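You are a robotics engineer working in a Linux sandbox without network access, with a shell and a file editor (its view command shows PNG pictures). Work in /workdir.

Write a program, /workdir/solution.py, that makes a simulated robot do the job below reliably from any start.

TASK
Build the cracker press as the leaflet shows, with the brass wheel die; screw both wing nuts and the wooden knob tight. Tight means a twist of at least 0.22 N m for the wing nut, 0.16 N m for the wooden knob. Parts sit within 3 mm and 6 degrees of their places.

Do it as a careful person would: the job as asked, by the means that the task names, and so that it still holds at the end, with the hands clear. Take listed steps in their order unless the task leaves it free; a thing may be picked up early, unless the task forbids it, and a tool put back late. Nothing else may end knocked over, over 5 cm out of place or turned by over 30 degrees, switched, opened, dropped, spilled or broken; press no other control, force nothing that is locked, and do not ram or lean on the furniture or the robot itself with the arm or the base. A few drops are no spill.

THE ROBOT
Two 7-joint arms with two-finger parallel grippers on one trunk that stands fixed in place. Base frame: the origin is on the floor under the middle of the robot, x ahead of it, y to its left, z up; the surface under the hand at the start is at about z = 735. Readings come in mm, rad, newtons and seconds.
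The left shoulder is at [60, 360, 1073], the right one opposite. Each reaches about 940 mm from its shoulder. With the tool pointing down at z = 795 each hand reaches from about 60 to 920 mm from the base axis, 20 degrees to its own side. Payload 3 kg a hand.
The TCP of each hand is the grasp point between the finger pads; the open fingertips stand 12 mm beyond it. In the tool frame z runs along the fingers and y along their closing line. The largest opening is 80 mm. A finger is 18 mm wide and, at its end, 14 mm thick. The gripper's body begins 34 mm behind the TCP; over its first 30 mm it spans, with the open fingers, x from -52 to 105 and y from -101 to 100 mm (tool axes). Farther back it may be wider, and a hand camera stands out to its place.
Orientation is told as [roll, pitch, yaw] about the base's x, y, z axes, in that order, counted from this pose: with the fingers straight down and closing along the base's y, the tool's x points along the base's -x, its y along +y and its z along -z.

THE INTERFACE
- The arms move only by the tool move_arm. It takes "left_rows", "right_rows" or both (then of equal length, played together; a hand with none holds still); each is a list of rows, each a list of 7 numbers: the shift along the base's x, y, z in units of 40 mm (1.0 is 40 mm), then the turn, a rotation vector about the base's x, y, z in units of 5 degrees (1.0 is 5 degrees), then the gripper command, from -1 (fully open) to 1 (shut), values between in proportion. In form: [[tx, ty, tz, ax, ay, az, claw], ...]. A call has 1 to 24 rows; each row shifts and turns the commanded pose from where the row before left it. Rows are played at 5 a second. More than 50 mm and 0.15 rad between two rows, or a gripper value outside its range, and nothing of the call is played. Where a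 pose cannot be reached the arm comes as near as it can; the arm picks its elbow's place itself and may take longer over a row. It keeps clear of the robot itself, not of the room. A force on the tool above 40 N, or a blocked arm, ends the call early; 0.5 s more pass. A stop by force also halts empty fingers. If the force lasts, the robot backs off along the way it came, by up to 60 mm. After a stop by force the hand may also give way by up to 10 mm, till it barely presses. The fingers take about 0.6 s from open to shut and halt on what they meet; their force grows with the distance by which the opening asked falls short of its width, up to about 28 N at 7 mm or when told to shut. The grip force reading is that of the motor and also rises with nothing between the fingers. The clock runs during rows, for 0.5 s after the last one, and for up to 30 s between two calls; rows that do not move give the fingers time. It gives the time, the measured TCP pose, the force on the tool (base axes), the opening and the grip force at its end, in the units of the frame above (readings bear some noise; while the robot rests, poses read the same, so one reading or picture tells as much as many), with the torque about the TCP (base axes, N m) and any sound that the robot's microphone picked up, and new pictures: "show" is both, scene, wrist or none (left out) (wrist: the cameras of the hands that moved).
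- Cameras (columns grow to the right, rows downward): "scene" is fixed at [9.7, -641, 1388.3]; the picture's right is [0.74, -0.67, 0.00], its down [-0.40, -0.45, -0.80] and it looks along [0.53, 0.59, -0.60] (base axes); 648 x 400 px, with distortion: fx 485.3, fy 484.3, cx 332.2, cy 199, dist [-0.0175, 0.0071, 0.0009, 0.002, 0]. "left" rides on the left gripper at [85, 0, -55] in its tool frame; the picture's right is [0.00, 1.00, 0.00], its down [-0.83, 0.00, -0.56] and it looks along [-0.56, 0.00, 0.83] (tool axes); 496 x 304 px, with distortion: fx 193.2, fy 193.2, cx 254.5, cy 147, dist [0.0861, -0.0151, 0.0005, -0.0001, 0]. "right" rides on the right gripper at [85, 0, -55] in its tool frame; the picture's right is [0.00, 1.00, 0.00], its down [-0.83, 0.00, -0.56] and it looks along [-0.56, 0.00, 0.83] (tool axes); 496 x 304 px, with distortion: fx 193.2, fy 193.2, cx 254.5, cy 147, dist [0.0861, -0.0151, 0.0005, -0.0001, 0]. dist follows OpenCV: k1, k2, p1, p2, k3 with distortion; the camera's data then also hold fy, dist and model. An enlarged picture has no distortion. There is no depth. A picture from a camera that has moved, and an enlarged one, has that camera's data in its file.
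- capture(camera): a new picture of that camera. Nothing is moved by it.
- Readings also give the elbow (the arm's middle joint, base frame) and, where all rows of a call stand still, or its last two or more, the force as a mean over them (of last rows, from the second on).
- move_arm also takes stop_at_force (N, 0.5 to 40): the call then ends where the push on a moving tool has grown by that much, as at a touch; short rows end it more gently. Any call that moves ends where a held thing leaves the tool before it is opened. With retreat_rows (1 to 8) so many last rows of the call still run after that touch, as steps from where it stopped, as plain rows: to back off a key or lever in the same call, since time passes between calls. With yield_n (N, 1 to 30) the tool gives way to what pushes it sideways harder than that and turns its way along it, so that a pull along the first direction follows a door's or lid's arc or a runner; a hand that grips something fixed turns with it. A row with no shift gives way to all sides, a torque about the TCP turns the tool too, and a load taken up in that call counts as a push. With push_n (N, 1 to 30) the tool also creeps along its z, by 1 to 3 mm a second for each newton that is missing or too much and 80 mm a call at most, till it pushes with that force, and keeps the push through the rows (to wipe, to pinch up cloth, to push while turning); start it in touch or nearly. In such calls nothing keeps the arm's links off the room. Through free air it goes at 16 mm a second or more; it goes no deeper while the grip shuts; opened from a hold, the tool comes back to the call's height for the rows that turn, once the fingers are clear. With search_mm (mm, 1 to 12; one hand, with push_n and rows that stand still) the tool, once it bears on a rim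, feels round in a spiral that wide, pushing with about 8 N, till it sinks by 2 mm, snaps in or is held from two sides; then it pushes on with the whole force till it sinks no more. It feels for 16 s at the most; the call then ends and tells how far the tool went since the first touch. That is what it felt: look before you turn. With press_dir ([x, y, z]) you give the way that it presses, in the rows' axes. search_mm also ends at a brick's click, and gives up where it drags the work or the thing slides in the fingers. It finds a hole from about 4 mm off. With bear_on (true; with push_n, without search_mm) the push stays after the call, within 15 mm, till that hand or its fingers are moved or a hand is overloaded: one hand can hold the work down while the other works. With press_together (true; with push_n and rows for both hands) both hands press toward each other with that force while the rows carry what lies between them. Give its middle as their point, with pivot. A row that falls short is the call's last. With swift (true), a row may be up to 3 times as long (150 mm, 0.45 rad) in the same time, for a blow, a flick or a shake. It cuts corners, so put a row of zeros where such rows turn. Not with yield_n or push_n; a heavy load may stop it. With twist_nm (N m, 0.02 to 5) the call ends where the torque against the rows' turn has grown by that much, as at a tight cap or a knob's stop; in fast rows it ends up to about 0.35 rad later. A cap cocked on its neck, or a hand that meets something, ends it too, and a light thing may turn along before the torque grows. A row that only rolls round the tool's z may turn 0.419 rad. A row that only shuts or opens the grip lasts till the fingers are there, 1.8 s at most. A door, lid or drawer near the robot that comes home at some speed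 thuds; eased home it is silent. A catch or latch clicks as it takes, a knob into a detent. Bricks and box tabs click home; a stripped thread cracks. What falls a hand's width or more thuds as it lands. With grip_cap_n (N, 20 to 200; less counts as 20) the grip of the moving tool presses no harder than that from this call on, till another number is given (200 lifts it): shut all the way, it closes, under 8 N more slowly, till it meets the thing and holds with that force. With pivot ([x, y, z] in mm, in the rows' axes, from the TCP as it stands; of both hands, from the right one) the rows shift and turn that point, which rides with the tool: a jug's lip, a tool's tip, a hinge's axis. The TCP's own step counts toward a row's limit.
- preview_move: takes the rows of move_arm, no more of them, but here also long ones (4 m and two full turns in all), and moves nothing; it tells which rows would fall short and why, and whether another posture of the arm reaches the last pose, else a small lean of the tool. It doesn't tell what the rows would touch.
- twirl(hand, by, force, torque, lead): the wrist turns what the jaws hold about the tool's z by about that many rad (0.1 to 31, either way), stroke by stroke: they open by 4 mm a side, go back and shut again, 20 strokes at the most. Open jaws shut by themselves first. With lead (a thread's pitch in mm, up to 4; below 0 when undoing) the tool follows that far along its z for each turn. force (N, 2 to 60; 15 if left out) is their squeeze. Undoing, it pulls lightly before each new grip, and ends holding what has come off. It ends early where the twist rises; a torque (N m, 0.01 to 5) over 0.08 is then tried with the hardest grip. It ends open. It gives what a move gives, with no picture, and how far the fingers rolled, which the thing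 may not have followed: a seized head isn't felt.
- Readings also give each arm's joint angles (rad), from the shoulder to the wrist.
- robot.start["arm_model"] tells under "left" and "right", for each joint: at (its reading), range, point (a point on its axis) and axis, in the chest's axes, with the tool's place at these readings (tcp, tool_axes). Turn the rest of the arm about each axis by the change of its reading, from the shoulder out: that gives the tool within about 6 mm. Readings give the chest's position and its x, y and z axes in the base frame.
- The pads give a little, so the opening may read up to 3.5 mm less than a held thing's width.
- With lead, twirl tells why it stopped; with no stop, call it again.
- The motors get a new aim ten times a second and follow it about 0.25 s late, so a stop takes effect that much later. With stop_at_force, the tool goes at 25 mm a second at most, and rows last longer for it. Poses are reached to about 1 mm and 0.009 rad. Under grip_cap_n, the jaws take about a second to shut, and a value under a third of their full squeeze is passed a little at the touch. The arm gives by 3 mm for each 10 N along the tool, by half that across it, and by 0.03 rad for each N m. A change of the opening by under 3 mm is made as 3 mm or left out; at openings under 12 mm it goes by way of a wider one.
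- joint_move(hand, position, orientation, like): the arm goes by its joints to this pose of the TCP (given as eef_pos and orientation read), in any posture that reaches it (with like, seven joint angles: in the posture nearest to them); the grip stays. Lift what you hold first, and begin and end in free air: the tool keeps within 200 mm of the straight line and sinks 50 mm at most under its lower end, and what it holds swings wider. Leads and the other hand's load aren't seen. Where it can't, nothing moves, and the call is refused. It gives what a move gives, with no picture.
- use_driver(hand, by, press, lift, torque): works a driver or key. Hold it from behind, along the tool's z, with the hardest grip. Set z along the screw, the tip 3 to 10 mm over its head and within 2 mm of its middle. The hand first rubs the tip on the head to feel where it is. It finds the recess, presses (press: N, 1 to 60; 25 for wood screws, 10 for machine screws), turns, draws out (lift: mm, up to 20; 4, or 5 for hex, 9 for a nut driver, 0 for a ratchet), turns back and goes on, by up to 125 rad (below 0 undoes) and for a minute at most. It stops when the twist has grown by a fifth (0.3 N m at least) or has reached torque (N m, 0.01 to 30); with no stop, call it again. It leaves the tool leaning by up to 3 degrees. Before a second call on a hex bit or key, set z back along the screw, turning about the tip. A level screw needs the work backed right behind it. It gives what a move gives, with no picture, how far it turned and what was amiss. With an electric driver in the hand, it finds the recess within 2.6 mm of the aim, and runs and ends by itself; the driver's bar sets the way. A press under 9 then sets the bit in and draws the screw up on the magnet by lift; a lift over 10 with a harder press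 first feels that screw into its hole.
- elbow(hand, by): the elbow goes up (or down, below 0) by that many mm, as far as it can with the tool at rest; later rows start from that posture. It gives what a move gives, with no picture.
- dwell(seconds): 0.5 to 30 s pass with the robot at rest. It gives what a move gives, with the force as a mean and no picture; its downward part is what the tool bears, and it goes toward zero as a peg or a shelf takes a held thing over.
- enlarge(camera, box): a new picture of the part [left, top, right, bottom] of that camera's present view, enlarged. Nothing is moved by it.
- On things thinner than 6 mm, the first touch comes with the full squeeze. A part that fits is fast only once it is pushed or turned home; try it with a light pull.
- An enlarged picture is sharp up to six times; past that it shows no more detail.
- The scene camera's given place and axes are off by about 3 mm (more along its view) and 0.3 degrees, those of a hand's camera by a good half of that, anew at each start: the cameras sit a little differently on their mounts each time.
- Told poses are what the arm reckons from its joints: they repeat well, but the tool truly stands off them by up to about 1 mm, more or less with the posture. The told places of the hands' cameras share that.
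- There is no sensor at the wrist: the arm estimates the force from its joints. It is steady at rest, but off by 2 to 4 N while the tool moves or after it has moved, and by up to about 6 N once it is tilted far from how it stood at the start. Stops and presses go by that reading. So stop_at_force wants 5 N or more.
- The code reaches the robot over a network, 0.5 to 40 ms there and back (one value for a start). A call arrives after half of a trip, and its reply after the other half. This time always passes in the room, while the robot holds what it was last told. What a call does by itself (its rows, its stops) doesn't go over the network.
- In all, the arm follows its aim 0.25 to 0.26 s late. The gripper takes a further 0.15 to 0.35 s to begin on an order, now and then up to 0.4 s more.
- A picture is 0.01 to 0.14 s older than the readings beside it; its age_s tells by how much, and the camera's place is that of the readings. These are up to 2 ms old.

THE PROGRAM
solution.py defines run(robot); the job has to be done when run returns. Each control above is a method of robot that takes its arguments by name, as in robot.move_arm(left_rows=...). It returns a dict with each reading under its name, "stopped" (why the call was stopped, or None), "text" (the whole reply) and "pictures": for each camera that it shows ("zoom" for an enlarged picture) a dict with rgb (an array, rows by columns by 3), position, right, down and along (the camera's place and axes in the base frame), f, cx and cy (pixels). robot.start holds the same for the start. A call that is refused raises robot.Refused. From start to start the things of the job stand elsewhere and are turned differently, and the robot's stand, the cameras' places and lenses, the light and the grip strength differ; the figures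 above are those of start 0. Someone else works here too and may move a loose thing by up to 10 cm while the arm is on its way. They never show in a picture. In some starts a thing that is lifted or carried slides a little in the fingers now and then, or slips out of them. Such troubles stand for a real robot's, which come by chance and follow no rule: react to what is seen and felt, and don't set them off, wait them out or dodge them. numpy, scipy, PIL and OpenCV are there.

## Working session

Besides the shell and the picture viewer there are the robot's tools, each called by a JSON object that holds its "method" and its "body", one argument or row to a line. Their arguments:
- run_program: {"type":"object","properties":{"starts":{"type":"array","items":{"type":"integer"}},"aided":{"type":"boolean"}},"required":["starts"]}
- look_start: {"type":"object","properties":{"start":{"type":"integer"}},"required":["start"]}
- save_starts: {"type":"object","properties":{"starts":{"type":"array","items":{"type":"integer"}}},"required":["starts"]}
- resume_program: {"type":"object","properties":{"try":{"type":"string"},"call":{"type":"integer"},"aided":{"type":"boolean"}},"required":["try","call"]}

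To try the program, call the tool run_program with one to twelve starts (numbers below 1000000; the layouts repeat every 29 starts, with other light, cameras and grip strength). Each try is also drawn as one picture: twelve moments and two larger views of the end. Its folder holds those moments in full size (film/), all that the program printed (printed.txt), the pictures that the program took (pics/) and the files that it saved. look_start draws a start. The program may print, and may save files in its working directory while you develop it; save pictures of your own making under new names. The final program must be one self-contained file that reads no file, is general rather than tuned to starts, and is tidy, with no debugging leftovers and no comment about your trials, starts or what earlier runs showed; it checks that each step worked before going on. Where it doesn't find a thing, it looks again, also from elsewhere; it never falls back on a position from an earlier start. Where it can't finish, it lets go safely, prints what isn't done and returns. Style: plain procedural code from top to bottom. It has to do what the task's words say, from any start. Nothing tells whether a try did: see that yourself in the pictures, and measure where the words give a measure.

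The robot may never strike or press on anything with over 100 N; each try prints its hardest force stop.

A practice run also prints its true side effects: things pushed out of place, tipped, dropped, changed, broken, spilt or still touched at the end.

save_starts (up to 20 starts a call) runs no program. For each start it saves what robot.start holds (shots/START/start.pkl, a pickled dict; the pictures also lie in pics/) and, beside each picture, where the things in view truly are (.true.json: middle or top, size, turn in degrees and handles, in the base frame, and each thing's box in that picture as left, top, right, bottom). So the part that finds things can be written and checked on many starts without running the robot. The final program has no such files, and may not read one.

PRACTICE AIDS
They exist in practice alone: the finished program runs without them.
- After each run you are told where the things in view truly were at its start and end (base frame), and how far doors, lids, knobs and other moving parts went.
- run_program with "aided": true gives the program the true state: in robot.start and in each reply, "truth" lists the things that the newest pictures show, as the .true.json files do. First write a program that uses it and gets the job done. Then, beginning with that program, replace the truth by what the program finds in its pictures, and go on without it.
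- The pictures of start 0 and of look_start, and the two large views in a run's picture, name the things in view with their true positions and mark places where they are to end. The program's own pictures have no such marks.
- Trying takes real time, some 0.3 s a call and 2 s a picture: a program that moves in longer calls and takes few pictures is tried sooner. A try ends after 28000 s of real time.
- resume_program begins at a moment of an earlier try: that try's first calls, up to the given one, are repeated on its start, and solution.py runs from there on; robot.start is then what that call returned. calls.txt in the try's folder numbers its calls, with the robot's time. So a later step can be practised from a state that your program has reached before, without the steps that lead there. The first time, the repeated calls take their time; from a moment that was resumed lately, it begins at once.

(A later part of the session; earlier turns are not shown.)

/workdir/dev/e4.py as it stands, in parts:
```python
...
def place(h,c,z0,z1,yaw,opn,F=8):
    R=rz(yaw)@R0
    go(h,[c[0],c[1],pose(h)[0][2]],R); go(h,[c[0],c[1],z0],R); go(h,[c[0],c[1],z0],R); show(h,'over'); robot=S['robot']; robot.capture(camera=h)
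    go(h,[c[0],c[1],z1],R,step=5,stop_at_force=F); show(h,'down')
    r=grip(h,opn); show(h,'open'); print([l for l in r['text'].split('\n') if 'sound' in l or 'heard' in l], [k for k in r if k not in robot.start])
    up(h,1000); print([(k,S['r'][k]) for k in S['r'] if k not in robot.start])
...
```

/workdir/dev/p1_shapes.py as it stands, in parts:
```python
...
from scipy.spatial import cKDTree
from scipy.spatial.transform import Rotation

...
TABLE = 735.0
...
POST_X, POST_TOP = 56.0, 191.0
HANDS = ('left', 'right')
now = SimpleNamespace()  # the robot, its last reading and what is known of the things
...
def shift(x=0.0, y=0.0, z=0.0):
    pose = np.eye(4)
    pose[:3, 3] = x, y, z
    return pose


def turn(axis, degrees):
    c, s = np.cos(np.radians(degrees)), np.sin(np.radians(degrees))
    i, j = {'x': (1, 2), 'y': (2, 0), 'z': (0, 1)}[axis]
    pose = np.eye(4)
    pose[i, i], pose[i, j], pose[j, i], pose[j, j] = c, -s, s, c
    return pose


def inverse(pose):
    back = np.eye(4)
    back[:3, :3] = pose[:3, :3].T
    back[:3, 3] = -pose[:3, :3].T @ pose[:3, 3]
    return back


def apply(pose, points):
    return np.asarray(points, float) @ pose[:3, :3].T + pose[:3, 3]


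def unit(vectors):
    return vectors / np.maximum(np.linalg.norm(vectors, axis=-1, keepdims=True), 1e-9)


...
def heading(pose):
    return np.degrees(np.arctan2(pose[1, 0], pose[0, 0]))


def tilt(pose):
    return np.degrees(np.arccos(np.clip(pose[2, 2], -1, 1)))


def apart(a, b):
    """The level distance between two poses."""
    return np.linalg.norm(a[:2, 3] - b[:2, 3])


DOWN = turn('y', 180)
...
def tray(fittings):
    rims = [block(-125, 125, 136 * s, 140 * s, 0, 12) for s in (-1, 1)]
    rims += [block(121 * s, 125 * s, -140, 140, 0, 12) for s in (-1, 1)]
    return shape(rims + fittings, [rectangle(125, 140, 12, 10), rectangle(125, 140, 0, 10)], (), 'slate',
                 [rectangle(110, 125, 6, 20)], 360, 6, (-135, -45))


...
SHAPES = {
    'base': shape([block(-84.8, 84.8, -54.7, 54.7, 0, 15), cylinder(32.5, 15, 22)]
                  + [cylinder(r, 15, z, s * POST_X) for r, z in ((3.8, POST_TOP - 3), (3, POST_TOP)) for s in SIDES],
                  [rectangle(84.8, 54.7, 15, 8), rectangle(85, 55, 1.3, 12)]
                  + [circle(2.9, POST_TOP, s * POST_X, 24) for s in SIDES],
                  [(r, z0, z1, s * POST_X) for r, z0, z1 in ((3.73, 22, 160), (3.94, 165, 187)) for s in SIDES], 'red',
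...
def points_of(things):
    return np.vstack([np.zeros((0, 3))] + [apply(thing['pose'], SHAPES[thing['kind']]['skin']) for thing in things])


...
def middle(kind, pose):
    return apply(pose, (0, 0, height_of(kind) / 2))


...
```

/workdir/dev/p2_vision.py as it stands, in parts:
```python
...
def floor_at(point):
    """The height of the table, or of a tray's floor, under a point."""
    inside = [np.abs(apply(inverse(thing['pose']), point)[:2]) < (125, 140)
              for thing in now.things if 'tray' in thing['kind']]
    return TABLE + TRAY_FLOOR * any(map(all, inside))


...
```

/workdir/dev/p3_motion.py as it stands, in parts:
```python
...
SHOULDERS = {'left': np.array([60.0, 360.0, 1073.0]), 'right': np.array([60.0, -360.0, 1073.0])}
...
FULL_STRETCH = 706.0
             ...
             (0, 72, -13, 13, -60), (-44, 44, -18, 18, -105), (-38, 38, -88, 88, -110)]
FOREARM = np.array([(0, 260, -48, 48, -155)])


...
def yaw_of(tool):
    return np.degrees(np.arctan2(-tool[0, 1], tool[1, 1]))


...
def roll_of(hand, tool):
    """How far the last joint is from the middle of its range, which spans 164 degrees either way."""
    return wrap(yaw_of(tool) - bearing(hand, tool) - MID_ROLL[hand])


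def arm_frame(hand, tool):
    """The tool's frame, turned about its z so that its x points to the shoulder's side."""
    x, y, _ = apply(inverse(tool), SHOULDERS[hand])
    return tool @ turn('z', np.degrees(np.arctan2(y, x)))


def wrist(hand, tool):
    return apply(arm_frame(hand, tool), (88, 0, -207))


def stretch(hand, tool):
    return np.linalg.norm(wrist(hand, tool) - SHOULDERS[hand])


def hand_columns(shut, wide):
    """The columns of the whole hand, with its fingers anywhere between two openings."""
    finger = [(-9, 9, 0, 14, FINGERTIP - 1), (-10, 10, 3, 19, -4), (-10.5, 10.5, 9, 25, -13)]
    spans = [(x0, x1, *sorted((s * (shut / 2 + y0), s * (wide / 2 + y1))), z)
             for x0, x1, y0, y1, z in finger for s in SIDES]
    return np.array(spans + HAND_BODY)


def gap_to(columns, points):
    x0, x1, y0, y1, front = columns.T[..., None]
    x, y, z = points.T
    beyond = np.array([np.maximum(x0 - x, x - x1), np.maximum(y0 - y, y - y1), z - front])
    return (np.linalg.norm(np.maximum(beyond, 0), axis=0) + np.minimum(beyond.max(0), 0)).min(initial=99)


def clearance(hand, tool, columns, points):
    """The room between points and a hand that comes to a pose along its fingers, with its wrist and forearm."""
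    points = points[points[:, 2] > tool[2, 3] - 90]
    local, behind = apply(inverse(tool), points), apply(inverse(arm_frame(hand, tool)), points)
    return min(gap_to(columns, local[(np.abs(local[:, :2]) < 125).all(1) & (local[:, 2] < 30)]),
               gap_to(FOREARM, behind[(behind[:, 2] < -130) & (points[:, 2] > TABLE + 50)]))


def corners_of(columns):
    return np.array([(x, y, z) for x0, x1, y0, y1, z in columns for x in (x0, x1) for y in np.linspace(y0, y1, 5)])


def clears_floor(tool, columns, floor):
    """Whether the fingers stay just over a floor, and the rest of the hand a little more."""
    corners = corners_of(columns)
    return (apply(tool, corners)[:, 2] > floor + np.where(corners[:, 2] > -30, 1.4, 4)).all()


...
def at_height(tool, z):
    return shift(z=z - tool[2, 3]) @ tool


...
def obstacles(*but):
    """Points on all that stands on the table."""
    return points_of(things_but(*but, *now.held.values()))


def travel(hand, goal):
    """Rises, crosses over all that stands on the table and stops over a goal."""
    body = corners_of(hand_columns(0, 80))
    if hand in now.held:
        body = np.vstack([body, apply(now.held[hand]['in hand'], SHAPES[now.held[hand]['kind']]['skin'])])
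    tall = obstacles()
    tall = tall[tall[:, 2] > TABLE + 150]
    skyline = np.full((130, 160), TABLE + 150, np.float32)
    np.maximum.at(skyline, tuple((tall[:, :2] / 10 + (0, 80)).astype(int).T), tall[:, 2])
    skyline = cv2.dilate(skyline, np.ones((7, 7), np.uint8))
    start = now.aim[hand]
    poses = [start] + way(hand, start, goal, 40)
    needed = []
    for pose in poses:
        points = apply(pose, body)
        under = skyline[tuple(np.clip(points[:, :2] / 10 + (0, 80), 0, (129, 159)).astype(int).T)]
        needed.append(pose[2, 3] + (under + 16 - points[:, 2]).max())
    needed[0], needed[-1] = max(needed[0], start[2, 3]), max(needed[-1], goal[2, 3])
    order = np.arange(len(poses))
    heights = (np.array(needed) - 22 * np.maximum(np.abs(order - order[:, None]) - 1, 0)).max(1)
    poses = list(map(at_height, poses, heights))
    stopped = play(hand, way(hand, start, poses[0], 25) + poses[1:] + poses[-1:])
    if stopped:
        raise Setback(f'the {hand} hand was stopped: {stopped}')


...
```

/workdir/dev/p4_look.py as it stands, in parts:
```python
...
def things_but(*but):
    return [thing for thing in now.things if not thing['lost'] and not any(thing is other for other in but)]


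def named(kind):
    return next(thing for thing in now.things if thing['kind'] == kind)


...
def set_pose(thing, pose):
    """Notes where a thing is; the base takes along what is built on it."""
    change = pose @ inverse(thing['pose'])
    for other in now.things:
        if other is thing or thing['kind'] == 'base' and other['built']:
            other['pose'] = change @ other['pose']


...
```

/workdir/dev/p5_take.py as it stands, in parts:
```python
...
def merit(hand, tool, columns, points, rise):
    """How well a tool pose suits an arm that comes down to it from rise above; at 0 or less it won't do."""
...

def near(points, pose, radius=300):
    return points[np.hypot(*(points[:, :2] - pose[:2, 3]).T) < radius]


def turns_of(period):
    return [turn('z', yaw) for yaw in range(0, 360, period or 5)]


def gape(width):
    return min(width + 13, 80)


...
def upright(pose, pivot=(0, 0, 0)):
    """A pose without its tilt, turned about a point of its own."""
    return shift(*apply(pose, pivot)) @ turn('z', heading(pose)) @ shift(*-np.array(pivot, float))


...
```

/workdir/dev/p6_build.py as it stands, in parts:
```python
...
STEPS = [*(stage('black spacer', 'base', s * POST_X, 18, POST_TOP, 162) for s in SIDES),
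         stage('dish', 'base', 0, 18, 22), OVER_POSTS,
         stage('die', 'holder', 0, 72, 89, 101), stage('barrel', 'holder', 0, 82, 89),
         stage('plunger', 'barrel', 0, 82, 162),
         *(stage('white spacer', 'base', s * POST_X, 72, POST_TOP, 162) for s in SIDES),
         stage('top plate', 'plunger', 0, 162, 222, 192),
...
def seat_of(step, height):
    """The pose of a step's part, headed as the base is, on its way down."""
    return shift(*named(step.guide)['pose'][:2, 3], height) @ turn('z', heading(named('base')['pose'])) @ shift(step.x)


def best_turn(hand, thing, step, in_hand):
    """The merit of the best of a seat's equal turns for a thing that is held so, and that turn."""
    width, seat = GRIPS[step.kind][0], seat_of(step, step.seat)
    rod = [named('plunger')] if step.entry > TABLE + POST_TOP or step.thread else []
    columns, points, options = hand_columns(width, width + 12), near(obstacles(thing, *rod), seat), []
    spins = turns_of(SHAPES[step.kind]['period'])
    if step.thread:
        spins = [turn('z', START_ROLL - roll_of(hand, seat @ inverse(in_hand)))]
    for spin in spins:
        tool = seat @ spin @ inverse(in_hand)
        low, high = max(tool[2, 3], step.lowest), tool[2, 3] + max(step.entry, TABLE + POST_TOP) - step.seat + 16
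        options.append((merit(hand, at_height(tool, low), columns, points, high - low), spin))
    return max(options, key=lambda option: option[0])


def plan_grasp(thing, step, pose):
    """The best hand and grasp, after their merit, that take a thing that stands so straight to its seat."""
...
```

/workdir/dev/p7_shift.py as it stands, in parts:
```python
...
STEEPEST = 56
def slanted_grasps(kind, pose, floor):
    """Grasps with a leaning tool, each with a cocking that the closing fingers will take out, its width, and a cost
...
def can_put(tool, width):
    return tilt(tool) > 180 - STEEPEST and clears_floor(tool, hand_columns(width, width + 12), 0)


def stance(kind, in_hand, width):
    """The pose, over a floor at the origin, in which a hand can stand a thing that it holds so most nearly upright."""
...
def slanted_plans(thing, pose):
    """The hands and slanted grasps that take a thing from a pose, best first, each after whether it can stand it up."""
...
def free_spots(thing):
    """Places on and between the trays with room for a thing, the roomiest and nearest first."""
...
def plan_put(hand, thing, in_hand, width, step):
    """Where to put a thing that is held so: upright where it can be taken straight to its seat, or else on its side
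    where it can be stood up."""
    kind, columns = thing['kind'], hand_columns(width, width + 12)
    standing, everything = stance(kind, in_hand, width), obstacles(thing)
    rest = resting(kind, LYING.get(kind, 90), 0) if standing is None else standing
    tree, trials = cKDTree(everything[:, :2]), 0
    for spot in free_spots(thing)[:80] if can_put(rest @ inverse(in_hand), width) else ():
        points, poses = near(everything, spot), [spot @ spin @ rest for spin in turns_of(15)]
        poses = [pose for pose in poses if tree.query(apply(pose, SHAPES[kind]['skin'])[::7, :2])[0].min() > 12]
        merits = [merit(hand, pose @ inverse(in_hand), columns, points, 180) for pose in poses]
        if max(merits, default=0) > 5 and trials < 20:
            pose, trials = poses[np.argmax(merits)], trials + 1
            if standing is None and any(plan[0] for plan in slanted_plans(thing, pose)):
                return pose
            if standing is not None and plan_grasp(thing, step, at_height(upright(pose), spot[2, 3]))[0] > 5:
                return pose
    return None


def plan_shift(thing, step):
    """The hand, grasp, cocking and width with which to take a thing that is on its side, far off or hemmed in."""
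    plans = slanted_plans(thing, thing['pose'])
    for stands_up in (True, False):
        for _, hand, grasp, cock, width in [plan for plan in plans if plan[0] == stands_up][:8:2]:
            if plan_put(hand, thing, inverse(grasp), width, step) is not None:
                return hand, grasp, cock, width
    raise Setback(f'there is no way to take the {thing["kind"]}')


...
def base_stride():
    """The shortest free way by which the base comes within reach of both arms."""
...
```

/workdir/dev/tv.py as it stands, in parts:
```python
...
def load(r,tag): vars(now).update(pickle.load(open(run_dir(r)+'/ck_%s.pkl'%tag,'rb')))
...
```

{"method": "resume_program", "body": {
  "try": "016_start12",
  "call": 64
}}

```text
start 12: the program ran to its end; ended at 123 s after 7 calls; force stops 0; side effects: cp leg1 is still touched; cp base is still touched; picture: runs/022_start12/film.png
truly, at the start (base frame, mm): press base middle [719.0, 58.0, 830.0], turned 152.0 degrees; steel drip dish middle [589.0, 306.0, 750.0], turned 39.0 degrees; short black spacer middle [615.0, 406.0, 764.0], turned 8.0 degrees; long white spacer middle [733.0, 259.0, 786.0], turned -94.0 degrees; short black spacer middle [876.0, 340.0, 758.0], turned 150.0 degrees; long white spacer middle [793.0, 255.0, 786.0], turned -94.0 degrees; die holder middle [678.0, 384.0, 761.0], turned -94.0 degrees; red top plate middle [760.0, 354.0, 755.0], turned 87.0 degrees; brass wheel die middle [688.0, -197.0, 752.0], turned -93.0 degrees; press barrel middle [764.0, -265.0, 781.0], turned -5.0 degrees; plunger middle [604.0, -155.0, 811.0], turned 73.0 degrees; blue stop ring middle [589.0, -226.0, 748.0], turned 116.0 degrees; wing nut middle [743.0, -181.0, 749.0], turned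 86.0 degrees; wing nut middle [628.0, -87.0, 749.0], turned -58.0 degrees; wooden knob middle [836.0, -129.0, 761.0], turned 95.0 degrees; press parts tray middle [695.0, 348.0, 747.0], turned -94.0 degrees
truly, at the end (base frame, mm): press base middle [678.0, 37.0, 830.0], turned 152.0 degrees; steel drip dish middle [589.0, 306.0, 750.0], turned 39.0 degrees; short black spacer middle [727.0, 11.0, 776.0], turned -31.0 degrees; long white spacer middle [733.0, 259.0, 786.0], turned -94.0 degrees; short black spacer middle [800.0, 150.0, 791.0], turned -165.0 degrees; long white spacer middle [793.0, 255.0, 786.0], turned -94.0 degrees; die holder middle [678.0, 384.0, 761.0], turned -94.0 degrees; red top plate middle [760.0, 354.0, 755.0], turned 87.0 degrees; brass wheel die middle [688.0, -197.0, 752.0], turned -93.0 degrees; press barrel middle [764.0, -265.0, 781.0], turned -5.0 degrees; plunger middle [604.0, -155.0, 811.0], turned 73.0 degrees; blue stop ring middle [589.0, -226.0, 748.0], turned 116.0 degrees; wing nut middle [743.0, -181.0, 749.0], turned 86.0 degrees; wing nut middle [628.0, -87.0, 749.0], turned -58.0 degrees; wooden knob middle [836.0, -129.0, 761.0], turned 95.0 degrees; press parts tray middle [695.0, 348.0, 747.0], turned -94.0 degrees
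[ 35.4  44.3 -23.3  77.8   2.   53.3  63.2] [302.9, 227.2, 1246.1]
('at', [0.09564, -0.06528, 0.06562, 2.36981, 0.00628, 0.83881, 0.15813])
('range', [[-2.86234, 2.86234], [-1.72788, 1.72788], [-2.86234, 2.86234], [0.10472, 3.03687], [-2.86234, 2.86234], [-0.57596, 3.12414], [-3.64774, 2.07694]])
('point', [[60.0, 360.0, 0.0], [60.0, 360.0, 0.0], [39.5, 362.0, 315.3], [120.7, 348.7, 320.7], [456.9, 294.9, 124.7], [456.9, 294.9, 124.7], [543.5, 281.2, 17.5]])
('axis', [[0.0, 0.0, -1.0], [0.0956, 0.9954, 0.0], [0.0649, -0.0062, -0.9979], [0.1605, 0.987, 0.0043], [-0.7333, 0.1163, 0.6698], [0.1563, 0.9877, -0.0004], [0.0021, 0.0001, 1.0]])
('slides', [False, False, False, False, False, False, False])
('tcp', [543.3, 281.2, -82.5])
('tool_axes', [[-1.0, -0.0012, 0.0021], [-0.0012, 1.0, -0.0001], [-0.0021, -0.0001, -1.0]])
{'stopped': None, 'text': 'every row is in reach', 'every row is in reach': '', 'pictures': {}}
900 [ 34.9  47.8 -22.5  78.7   2.5  49.   63.8] [311.9, 222.9, 1229.1] None
860 [ 34.3  51.3 -21.7  78.5   3.   45.8  64.3] [320.1, 218.9, 1211.0] None
830 [ 33.8  54.3 -21.2  77.9   3.3  43.4  64.7] [327.1, 216.9, 1195.1] None
815 [ 33.6  55.8 -20.9  77.4   3.4  42.4  65. ] [330.0, 215.9, 1187.0] None
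800 [ 33.4  56.7 -20.7  76.7   3.6  41.5  65.2] [331.9, 215.8, 1182.0] stopped in row 2 (left hand): the arm was blocked (forearm on something outside); the commanded pose is now the measured one
790 [ 33.2  57.1 -20.8  76.1   3.7  41.   65.6] [333.0, 216.0, 1179.8] stopped in row 2 (left hand): the arm was blocked; the commanded pose is now the measured one
```

```bash
cd /workdir && ls runs/022_start12/film runs/022_start12/pics | head -30; python -c "
from PIL import Image
im=Image.open('runs/022_start12/film.png'); print(im.size)
a=Image.open('runs/022_start12/film/'+sorted(__import__('os').listdir('runs/022_start12/film'))[-1]); print(a.size)
a.resize((a.size[0]*2,a.size[1]*2),Image.LANCZOS).save('dev/m.png')"
```

```text
runs/022_start12/film:
00_0s.png
01_5s.png
02_49s.png
03_57s.png
04_64s.png
05_73s.png
06_87s.png
07_93s.png
08_99s.png
09_105s.png
10_118s.png
11_123s.png
(1280, 1000)
(640, 400)ls: cannot access 'runs/022_start12/pics': No such file or directory
```

View /workdir/dev/m.png

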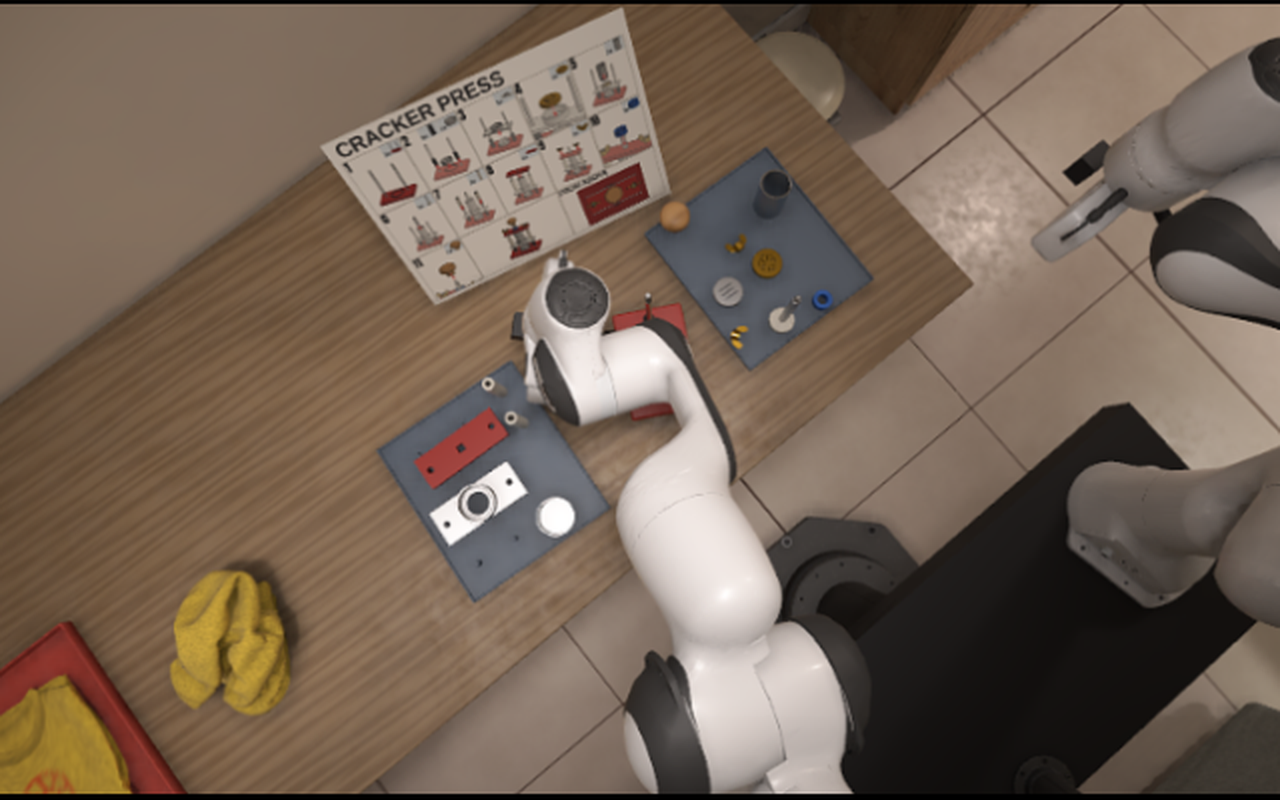

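```bash
cd /workdir/dev
python - <<'E'
s=open('p3_motion.py').read()
s=s.replace("FOREARM = np.array([(0, 260, -48, 48, -155)])\n","FOREARM_RADIUS = 56.0\n")
s=s.replace('''def hand_columns(''','''def forearm(hand, tool):
    """The middles of balls that cover the wrist and the forearm, which bulges toward the other arm."""
    joint, inward = wrist(hand, tool), -np.sign(SHOULDERS[hand][1]) * arm_frame(hand, tool)[:3, 1]
    rising = unit(unit(SHOULDERS[hand] - joint) + (0, 0, 0.2))
    return np.array([joint + s * inward + t * rising for s in (0, 45, 90) for t in (0, 60, 120)])


def hand_columns(''')
old=s[s.index("    points = points[points[:, 2] > tool[2, 3] - 90]"):s.index("def corners_of")]
new='''    local, balls = apply(inverse(tool), points[points[:, 2] > tool[2, 3] - 90]), forearm(hand, tool)
    return min(gap_to(columns, local[(np.abs(local[:, :2]) < 125).all(1) & (local[:, 2] < 30)]),
               cdist(balls, points[points[:, 2] > balls[:, 2].min() - 80]).min(initial=999) - FOREARM_RADIUS)


'''
s=s.replace(old,new)
s=s.replace("        points = apply(pose, body)\n","        points = np.vstack([apply(pose, body), forearm(hand, pose) - (0, 0, FOREARM_RADIUS)])\n")
open('p3_motion.py','w').write(s)
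s=open('p1_shapes.py').read()
s=s.replace("from scipy.spatial.transform","from scipy.spatial.distance import cdist\nfrom scipy.spatial.transform")
open('p1_shapes.py','w').write(s)
E
cat > t.py <<'E'
from tv import *
load('016_start12','base')
import re
for z in (830,815,808):
    # tool leaning 16 deg, as in the put pose
    pose=shift(792.5,152.5,735)@turn('z',45)
    for lean in (16,-16):
        tool=at_height(pose@DOWN@turn('y',lean),z); tool[:2,3]=792.2,152.9
        print(z,lean,wrist('left',tool),clearance('left',tool,hand_columns(18,18),points_of([named('base')])))
E
python t.py; cat plan.py; grep -n "mv l 1[34] (79" ../runs/016_start12/log.txt | head -3; sed -n 64,66p ../runs/016_start12/calls.txt | cut -c1-200
```

```text
830 16 [ 747.91  213.52 1042.03] 99.0
830 -16 [ 670.9   145.65 1019.28] 14.94766025188622
815 16 [ 747.84  213.15 1027.12] 99.0
815 -16 [ 671.05  146.07 1004.39] 0.10607661694822212
808 16 [ 747.8   212.98 1020.16] 99.0
808 -16 [671.13 146.27 997.45] -6.797125342599649
from tv import *
import sys,tv
if not any(s.kind=='nut' for s in STEPS): STEPS+=[stage('nut','base',-56,174,191,191),stage('nut','base',56,174,191,191),stage('ring','plunger',0,174,222,192),stage('knob','plunger',0,210,222,192)]
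for f in sorted(glob.glob('stock/*.pkl'),key=lambda f:int(f[6:-4])):
    s=int(f[6:-4])
    if s%2!=int(sys.argv[1]): continue
    now.things=pickle.load(open(f,'rb')); now.held={}; out=[]; t0=time.process_time()
    base=named('base')
    st=base_stride() ; set_pose(base,shift(*st)@base['pose'])
    if st.any(): out.append('base%s'%st)
    for step in STEPS:
        for k in range(4):
            loose=[t for t in now.things if t['kind']==step.kind and not t['built']]
            v,hand,grasp,thing=max([(*plan_grasp(t,step,t['pose']),t) for t in loose],key=lambda p:p[0])
            if hand:
                if v<3: out.append('%s tight %.1f'%(step.kind,v))
                break
            try:
                hand,grasp,cock,width=plan_shift(thing,step); tool=thing['pose']@grasp
                pose=plan_put(hand,thing,inverse(grasp),width,step)
                out.append('%s:%s%d/%d>%d'%(step.kind[:5],hand[0],np.sign(tool[2,0])*(180-tilt(tool)),tilt(cock),tilt(pose)))
                thing['pose']=pose if tilt(pose)>45 else at_height(upright(pose),floor_at(pose[:3,3]))
            except Setback as e:
                out.append('FAIL %s %s'%(step.kind,thing['pose'][:3,3].round())); break
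        thing['pose']=seat_of(step,step.seat); thing['built']=True
    print(s,' '.join(out),'cpu %.0f'%(time.process_time()-t0),flush=True)
109:[64 116s]    mv l 13 (791.5 152.5 944.6 y44.9 t16.0) w17.2 F [ 0.2 -0.4 -0.7] Mz-0.03 q7 63   
110:[65 120s]    mv l 14 (792.2 152.9 808.9 y44.9 t16.1) w17.2 F [ 0.   0.7 -0.7] Mz-0.26 q7 65  STOP the arm was blocked; the commanded pose is now the measured one 
64 116.4 s move_arm
65 119.5 s move_arm
66 125.0 s move_arm
```

```bash
cd /workdir/dev && sed -i 's/FOREARM_RADIUS = 56.0/FOREARM_RADIUS = 54.0/' p3_motion.py && sed -i "s/now.held={}; out/now.held={}; [t.setdefault('lost',False) for t in now.things]; out/" plan.py && (python plan.py 0 > o0.txt 2>&1 & python plan.py 1 > o1.txt 2>&1; wait); sort -n o0.txt o1.txt
```

```text
Still running in the background as job /tmp/bash_jobs.1000/554eabf6735f (pid 4500).
```

```bash
cd /workdir/dev && sort -n o0.txt o1.txt; grep -h -B1 "checkpoint [0-9]" ../runs/016_start0/log.txt ../runs/016_start12/log.txt | grep fit | cut -c1-150
```

```text
0 FAIL die [ 554. -361.  747.] nut:r0/0>90 nut:r-14/0>25 cpu 73
1 FAIL die [ 531. -372.  746.] nut:r0/0>90 nut:r-18/0>21 nut:r0/0>90 nut:r-21/0>15 cpu 77
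2 base[-55  35] FAIL die [ 661. -376.  744.] white:l8/0>0 FAIL top plate [881. 211. 740.] nut:r0/0>90 nut:r-18/0>21 cpu 59
3 FAIL die [ 625. -271.  744.] nut:r0/0>90 nut:r-21/0>17 nut:r0/0>90 nut:r-26/0>14 cpu 47
4 base[-10 -10] FAIL die [ 647. -246.  747.] FAIL top plate [856. 363. 746.] nut:r0/0>90 nut:r-26/0>14 nut:r0/0>90 nut:r-21/0>17 cpu 78
5 FAIL die [ 547. -234.  748.] nut:r0/0>90 nut:r-26/0>14 nut:r-13/0>23 cpu 79
6 FAIL die [ 615. -312.  745.] nut:r0/0>90 nut:l-18/0>21 nut:r0/0>90 nut:r-21/0>17 cpu 53
7 base[-20  15] FAIL die [ 586. -387.  746.] top p:l-11/0>0 nut:r-25/0>14 nut:r0/0>90 nut:r-21/0>17 cpu 89
9 FAIL die [ 512. -229.  747.] FAIL ring [ 425. -339.  741.] cpu 63
10 FAIL die [ 554. -290.  747.] nut:r0/0>90 nut:r-26/0>14 ring tight 2.6 cpu 74
12 base[-45 -20] black:l-16/0>0 FAIL die [ 688. -198.  744.] nut:r0/0>90 nut:r-21/0>17 nut:r-2/0>90 nut:r33/0>25 knob:r-8/0>0 cpu 47
14 base[-35  15] FAIL die [ 617. -310.  745.] top p:l5/0>0 nut:r0/0>90 nut:r-14/0>23 cpu 83
16 FAIL black spacer [433. 324. 741.] FAIL die [ 475. -290.  746.] nut:r0/0>90 nut:r-26/0>14 cpu 106
17 FAIL die [ 488. -266.  746.] nut:r0/0>90 nut:l-21/0>17 nut:r0/0>90 nut:r-18/0>21 cpu 92
18 FAIL die [ 598. -332.  745.] nut:r0/0>90 nut:r-14/0>25 cpu 72
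19 dish:l-7/0>0 FAIL die [ 629. -235.  747.] nut:r0/0>90 nut:r-21/0>17 FAIL nut [ 501. -264.  743.] cpu 49
[43 76s] fit#31 black spacer [19] (486.7 -93.3 754.2 h-12.7 t0.0) moved [ 0.1 -0.7  1.2] s0.89 err [ 0.7 -0.3  1.2] yaw 174 tilt 0
[66 108s] fit#52 black spacer [28] (590.2 -50.7 753.9 h-53.0 t0.0) moved [ 0.3 -0.6  0.9] s0.88 err [1.2 0.3 0.9] yaw 154 tilt 0
[90 144s] fit#71 dish [37] (538.6 -71.3 753.6 h17.3 t0.0) moved [ 0.1 -0.1  0.6] s0.98 err [-0.4 -0.3  0.6] yaw -56 tilt 0
[114 181s] fit#87 holder [46] (538.9 -71.5 799.3 h22.4 t0.6) moved [ 0.1 -0.2  0.3] s0.85 err [0.8 0.6 0.8] yaw -158 tilt 0
[138 215s] fit#110 die [55] (538.3 -71.7 807.0 h27.3 t0.0) moved [0. 0. 0.] s0.00 err [0.3 0.3 0. ] yaw -63 tilt 0
[160 244s] fit#130 barrel [64] (538.6 -71.6 814.5 h22.3 t0.0) moved [ 0.3  0.1 -2.5] s0.83 err [ 0.6  1.4 -2.5] yaw -67 tilt 0
[183 273s] fit#150 plunger [73] (539.8 -76.2 822.2 h114.4 t0.0) moved [-4.1  0.4  5.2] s0.80 err [ 0.8 -3.2  5.2] yaw -67 tilt 0
[208 308s] fit#166 white spacer [82] (486.5 -92.9 807.3 h-47.8 t0.0) moved [-0.  -0.2  0.3] s0.79 err [0.5 0.1 0.3] yaw -142 tilt 0
[232 344s] fit#181 white spacer [91] (589.5 -50.7 808.1 h-17.6 t0.0) moved [-0.2 -0.2  1.1] s0.91 err [-0.5  0.3  1.1] yaw -112 tilt 0
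[54 102s] fit#35 black spacer [21] (726.9 11.4 752.4 h-32.9 t0.0) moved [-0.2  0.8 -0.6] s0.89 err [-0.1  0.4 -0.6] yaw -31 tilt 0
[81 142s] fit#54 black spacer [31] (628.3 63.5 752.2 h-52.9 t0.0) moved [ 1.3  0.1 -0.8] s0.88 err [-0.7 -0.5 -0.8] yaw 121 tilt 0
[103 171s] fit#76 dish [40] (676.5 38.8 752.3 h-38.1 t0.0) moved [-0.8  0.8 -0.7] s0.94 err [-0.5  0.8 -0.7] yaw 1 tilt 0
[126 206s] fit#94 holder [49] (676.6 37.7 798.1 h152.3 t0.8) moved [-0.1  0.2 -0.9] s0.77 err [-0.3  0.8 -0.4] yaw -28 tilt 0
[149 237s] fit#109 die [58] (677.9 36.9 807.0 h126.9 t0.0) moved [0. 0. 0.] s0.00 err [0.9 0.9 0. ] yaw 35 tilt 0
[171 265s] fit#131 barrel [67] (678.2 36.8 816.0 h56.9 t0.0) moved [ 0.9  0.6 -1. ] s0.78 err [ 0.2  0.8 -1. ] yaw 55 tilt 0
[195 296s] fit#151 plunger [77] (678.0 34.2 819.0 h-28.5 t0.0) moved [-0.1 -1.3  2. ] s0.67 err [-1.  -1.8  2. ] yaw 61 tilt 0
[221 333s] fit#174 white spacer [87] (726.7 12.1 807.5 h-12.9 t0.0) moved [-0.3  1.   0.5] s0.88 err [-0.3  1.1  0.5] yaw -108 tilt 0
[244 363s] fit#192 white spacer [96] (627.6 64.9 807.1 h-12.9 t0.0) moved [-0.4  0.6  0.1] s0.85 err [-1.4  0.9  0.1] yaw -108 tilt 0
```

```bash
cd /workdir/dev && python - <<'E'
s=open('p6_build.py').read()
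s=s.replace("""    rod = [named('plunger')] if step.entry > TABLE + POST_TOP or step.thread else []
    columns, points, options = hand_columns(width, width + 12), near(obstacles(thing, *rod), seat), []
""","""    allowed_for = ['plunger'] if step.thread else [step.guide] if step.lowest > TABLE and not step.x else []
    columns, options = hand_columns(width, width + 12), []
    points = near(obstacles(thing, *map(named, allowed_for)), seat, 360)
""")
open('p6_build.py','w').write(s)
s=open('p5_take.py').read()
s=s.replace("def near(points, pose, radius=300):","def near(points, pose, radius=330):")
open('p5_take.py','w').write(s)
s=open('p6_build.py').read().replace(", seat, 360)",", seat)")
open('p6_build.py','w').write(s)
E
cat > t.py <<'E'
from tv import *
def setup(s,upto):
    now.things=pickle.load(open('stock/%d.pkl'%s,'rb')); now.held={}; [t.setdefault('lost',False) for t in now.things]
    base=named('base'); set_pose(base,shift(*base_stride())@base['pose'])
    for step in STEPS[:upto]:
        t=[t for t in now.things if t['kind']==step.kind and not t['built']][0]; t['pose']=seat_of(step,step.seat); t['built']=True
def why(thing,step):
    kind=thing['kind']; pose=thing['pose']; floor=floor_at(middle(kind,pose)); rows=[]
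    others=[t for t in things_but(thing) if apart(t['pose'],pose)<500]
    print(kind,pose[:3,3],heading(pose),tilt(pose),'base',named('base')['pose'][:2,3],'leaflet',named('leaflet')['pose'][:2,3],heading(named('leaflet')['pose']))
    for grasp,cock,width,cost in slanted_grasps(kind,pose,floor):
        tool=pose@grasp@cock; columns=hand_columns(width,gape(width))
        if tilt(tool)>180-STEEPEST and clears_floor(tool,columns,floor):
            for hand in HANDS:
                if abs(roll_of(hand,tool))<135 and max(stretch(hand,tool),stretch(hand,shift(z=180)@tool))<FULL_STRETCH:
                    c=[(clearance(hand,tool,columns,points_of([t])),t['kind']) for t in others]
                    rows.append((min(c),hand,round(yaw_of(tool)),round(180-tilt(tool)),grasp[:3,3],tilt(cock),merit(hand,tool,columns,obstacles(thing),180)))
    rows.sort(key=lambda r:-r[0][0])
    for r in rows[:4]: print('   ',r)
if __name__=='__main__':
  for s,k in ((2,9),(4,9),(9,12)):
    setup(s,k); why(named(STEPS[k].kind),STEPS[k])
  setup(19,10)
  for t in now.things:
    if t['kind']=='nut' and abs(t['pose'][0,3]-501)<9: why(t,STEPS[10])
E
python t.py; cp t.py why.py
```

```text
top plate [880.81 210.5  740.39] 129.07537166773852 4.105728784773621 base [645.91 -37.83] leaflet [ 918.93 -108.85] 3.1050994614328324
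    ((np.float64(1.843434585722117), 'left tray'), 'left', -51, 13, array([35.,  0., 17.]), np.float64(0.0), np.float64(-0.15564909210686478))
    ((np.float64(1.3642561744503872), 'left tray'), 'left', -51, 21, array([35.,  0., 17.]), np.float64(0.0), np.float64(-0.6320230410767083))
    ((np.float64(0.6396013926150772), 'left tray'), 'left', -48, 22, array([ 0.  ,  0.  , 19.67]), np.float64(7.999999999999981), np.float64(-1.3402071518508913))
    ((np.float64(0.5582569752671134), 'left tray'), 'left', -49, 14, array([35.  ,  0.  , 19.67]), np.float64(7.999999999999981), np.float64(-1.4280639065105598))
top plate [856.35 362.89 745.59] 18.98055649349107 4.599316438015511 base [638.07  68.  ] leaflet [914.79  22.95] 1.6313540330563818
    ((np.float64(14.347572894967502), 'left tray'), 'left', 16, 21, array([35.  ,  0.  , 19.67]), np.float64(7.999999999999981), np.float64(10.55946424527093))
    ((np.float64(14.347572894967284), 'left tray'), 'left', -164, 21, array([35.  ,  0.  , 19.67]), np.float64(7.999999999999981), np.float64(9.120535754729069))
    ((np.float64(12.98476122177672), 'left tray'), 'left', -161, 21, array([35.,  0., 17.]), np.float64(0.0), np.float64(8.41115621487911))
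    ((np.float64(12.984761221776713), 'left tray'), 'left', 19, 21, array([35.,  0., 17.]), np.float64(0.0), np.float64(9.603852188834706))
ring [ 425.14 -338.88  740.98] 1.6167914169091786e-12 0.0 base [475.49  72.95] leaflet [748.17  35.22] -2.927437970423605
    ((np.float64(1.718964676113842), 'right tray'), 'right', 45, 0, array([ 0.,  0., 19.]), np.float64(0.0), np.float64(-0.27917427991879873))
    ((np.float64(1.718964619893086), 'right tray'), 'right', 30, 0, array([ 0.,  0., 19.]), np.float64(0.0), np.float64(-0.27074327436404794))
    ((np.float64(1.718964333686472), 'right tray'), 'right', 15, 0, array([ 0.,  0., 19.]), np.float64(0.0), np.float64(-0.2623124800997689))
    ((np.float64(1.7189643336863583), 'right tray'), 'right', 0, 0, array([ 0.,  0., 19.]), np.float64(0.0), np.float64(-0.2538814101104657))
nut [ 501.39 -263.57  743.25] -6.935478243122348 89.98413015332176 base [623.57  56.79] leaflet [851.16 -58.67] 3.049287977509591
    ((np.float64(1.8858381364149182), 'right tray'), 'right', 83, 18, array([ 0.  ,  7.61, 12.27]), np.float64(0.0), np.float64(-0.10794686764534643))
    ((np.float64(1.8858381364149182), 'right tray'), 'right', 83, 10, array([ 0.  ,  6.82, 11.14]), np.float64(0.0), np.float64(-0.10797815542210083))
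    ((np.float64(1.8858381364149182), 'right tray'), 'right', 83, 6, array([ 0.  ,  6.32, 10.64]), np.float64(0.0), np.float64(-0.10799196018409636))
    ((np.float64(1.8858381364148045), 'right tray'), 'left', -97, 14, array([-0.  ,  7.25,  8.07]), np.float64(0.0), np.float64(-0.11343621462694665))
```

```bash
cd /workdir/dev && python - <<'E'
s=open('p1_shapes.py').read()
s=s.replace("140 * s, 0, 12) for s","140 * s, 0, 10.5) for s").replace("-140, 140, 0, 12) for s","-140, 140, 0, 10.5) for s")
open('p1_shapes.py','w').write(s)
E
cat > t.py <<'E'
from why import *
import cProfile,pstats
setup(4,9); thing=named('top plate'); step=STEPS[9]
plans=slanted_plans(thing,thing['pose'])
for p in plans[:8]:
    st=stance('top plate',inverse(p[2]),p[4]); print(p[0],p[1],p[2][:3,3],180-tilt(p[2]),tilt(p[3]),None if st is None else tilt(st))
print(len(free_spots(thing)))
hand,grasp=plans[0][1:3]; in_hand=inverse(grasp); width=52; kind='top plate'
columns=hand_columns(width, width + 12); rest=stance(kind,in_hand,width); everything=obstacles(thing); tree=cKDTree(everything[:,:2])
for spot in free_spots(thing)[:80:4]:
    points, poses = near(everything, spot), [spot @ spin @ rest for spin in turns_of(15)]
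    poses = [pose for pose in poses if tree.query(apply(pose, SHAPES[kind]['skin'])[::7, :2])[0].min() > 12]
    merits = [merit(hand, pose @ inverse(in_hand), columns, points, 180) for pose in poses]
    print(spot[:3,3],len(poses),max(merits,default=0), plan_grasp(thing,step,poses[np.argmax(merits)])[0] if poses else None)
E
python t.py
```

```text
True left [-35.   0.  17.] 24.0 0.0 0.0
True left [35.  0. 17.] 24.0 0.0 0.0
True left [35.  0. 17.] 24.0 0.0 0.0
True left [-35.   0.  17.] 16.0 0.0 0.0
True left [-35.   0.  17.] 24.0 0.0 0.0
True left [-35.   0.  17.] 16.0 0.0 0.0
True left [-35.   0.  17.] 7.999999999999972 0.0 0.0
True left [-35.   0.  17.] 7.999999999999972 0.0 0.0
154
[764.68 272.11 741.  ] 2 3.4738462645861263 7.929654130631548
[814.68 147.11 735.  ] 6 -23.071741934907372 0
[689.68 272.11 741.  ] 6 9.435077865933561 3.964824058354302
[764.68 147.11 735.  ] 2 -20.277048593473985 0
[814.68  72.11 735.  ] 24 5.384638308523793 0
[789.68 372.11 741.  ] 0 0 None
[789.68 247.11 741.  ] 0 0 None
[789.68  22.11 735.  ] 10 -17.15119329911565 0
[764.68 297.11 741.  ] 0 0 None
[739.68 147.11 735.  ] 2 -25.585362124797626 0
[814.68 -27.89 735.  ] 24 -3.7685929974146473 0
[764.68  -2.89 735.  ] 8 -7.904239404176636 0
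[664.68 372.11 741.  ] 0 0 None
[639.68 247.11 741.  ] 0 0 None
[739.68 172.11 735.  ] 0 0 None
[814.68 -77.89 735.  ] 24 -11.31961023366901 0
[764.68 -77.89 735.  ] 2 -33.772384972350814 12.407120470405783
[664.68 297.11 741.  ] 0 0 None
[689.68 297.11 741.  ] 0 0 None
[614.68 297.11 741.  ] 0 0 None
```

```bash
cd /workdir/dev && python - <<'E'
s=open('p7_shift.py').read()
old=s[s.index("    tree, trials = cKDTree"):s.index("def plan_shift")]
new='''    tree, places = cKDTree(everything[:, :2]), []
    for spot in free_spots(thing)[:120] if can_put(rest @ inverse(in_hand), width) else ():
        points, poses = near(everything, spot), [spot @ spin @ rest for spin in turns_of(15)]
        rated = [(merit(hand, pose @ inverse(in_hand), columns, points, 180), pose) for pose in poses
                 if tree.query(apply(pose, SHAPES[kind]['skin'])[::7, :2])[0].min() > 8]
        for value, pose in sorted(rated, key=lambda option: -option[0])[:3:2]:
            if value > 2 and len(places) < 40:
                if standing is None:
                    then = 6 * any(plan[0] for plan in slanted_plans(thing, pose))
                else:
                    then = plan_grasp(thing, step, at_height(upright(pose), spot[2, 3]))[0]
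                if min(value, then) > 5:
                    return pose
                places.append((min(value, then), pose))
    value, pose = max(places, key=lambda place: place[0], default=(0, None))
    return pose if value > 0 else None


'''
s=s.replace(old,new)
open('p7_shift.py','w').write(s)
E
(timeout 550 python plan.py 0 > o0.txt 2>&1 & timeout 550 python plan.py 1 > o1.txt 2>&1; wait); sort -n o0.txt o1.txt
```

```text
0 nut:r0/0>90 nut:r33/0>25 cpu 9
1 nut:r0/0>90 nut:r-18/0>21 nut:r0/0>90 nut:r-21/0>15 cpu 27
2 base[-55  35] white:l8/0>0 top p:l-13/0>0 nut:r0/0>90 nut:r-18/0>21 cpu 15
3 nut:r0/0>90 nut:r-21/0>17 nut:r0/0>90 nut:r-26/0>14 cpu 12
4 base[-10 -10] top p:l-21/0>0 nut:r0/0>90 nut:r-26/0>14 nut:r0/0>90 nut:r-21/0>17 cpu 25
5 nut:r0/0>90 nut:r-26/0>14 nut:r-17/0>21 cpu 10
6 nut:r0/0>90 nut:r-26/0>14 nut:r0/0>90 nut:r-14/0>25 cpu 13
7 base[-20  15] top p:l-11/0>0 nut:r-25/0>14 nut:r0/0>90 nut:r-21/0>17 cpu 9
9  cpu 4
10 nut:r0/0>90 nut:r-26/0>14 cpu 9
12 base[-45 -20] black:l-16/0>0 nut:r0/0>90 nut:r-21/0>17 nut:r-2/0>90 nut:r33/0>25 knob:r-8/0>0 cpu 21
14 base[-35  15] nut:r0/0>90 nut:r-18/0>21 cpu 7
16 FAIL black spacer [433. 324. 741.] nut:r0/0>90 nut:r-26/0>14 cpu 12
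17 nut:r0/0>90 nut:l-21/0>17 nut:r0/0>90 nut:r-18/0>21 cpu 15
18 nut:r0/0>90 nut:r-14/0>25 cpu 13
19 dish:l-7/0>0 nut:r0/0>90 nut:r-26/0>14 FAIL nut [ 501. -264.  743.] cpu 17
```

```bash
cd /workdir/dev && awk '/^[a-z]/{n=$0} /^ +19 /{print n": "$0}' list.txt | grep -i "nut\|fitt"; cat > t.py <<'E'
from why import *
setup(19,10); step=STEPS[10]
thing=[t for t in now.things if t['kind']=='nut' and abs(t['pose'][0,3]-501)<9][0]
why(thing,step); tr=named('right tray'); print(apply(inverse(tr['pose']),middle('nut',thing['pose'])), heading(inverse(tr['pose'])@thing['pose']))
for p in slanted_plans(thing,thing['pose'])[:8]: print(p[0],p[1],p[2][:3,3],180-tilt(thing['pose']@p[2]),p[4], plan_put(p[1],thing,inverse(p[2]),p[4],step) is not None)
E
python t.py
```

```text
wing nut:    19 547 -218 749 38 17 21 -50 90 741 758
wing nut:    19 501 -272 743 38 17 21 -9 90 729 758
nut [ 501.39 -263.57  743.25] -6.935478243122348 89.98413015332176 base [623.57  56.79] leaflet [851.16 -58.67] 3.049287977509591
    ((np.float64(1.8962380647965347), 'right tray'), 'right', 83, 26, array([ 0.  ,  8.13, 13.51]), np.float64(0.0), np.float64(-0.09808165903818909))
    ((np.float64(1.8962380647965347), 'right tray'), 'right', 83, 18, array([ 0.  ,  7.61, 12.27]), np.float64(0.0), np.float64(-0.09811311355902876))
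    ((np.float64(1.8962380647965347), 'right tray'), 'right', 83, 10, array([ 0.  ,  6.82, 11.14]), np.float64(0.0), np.float64(-0.09814155107890009))
    ((np.float64(1.8962380647965347), 'right tray'), 'right', 83, 6, array([ 0.  ,  6.32, 10.64]), np.float64(0.0), np.float64(-0.09815409825336535))
[  25.74 -151.05    8.39] 77.62326688928191
```

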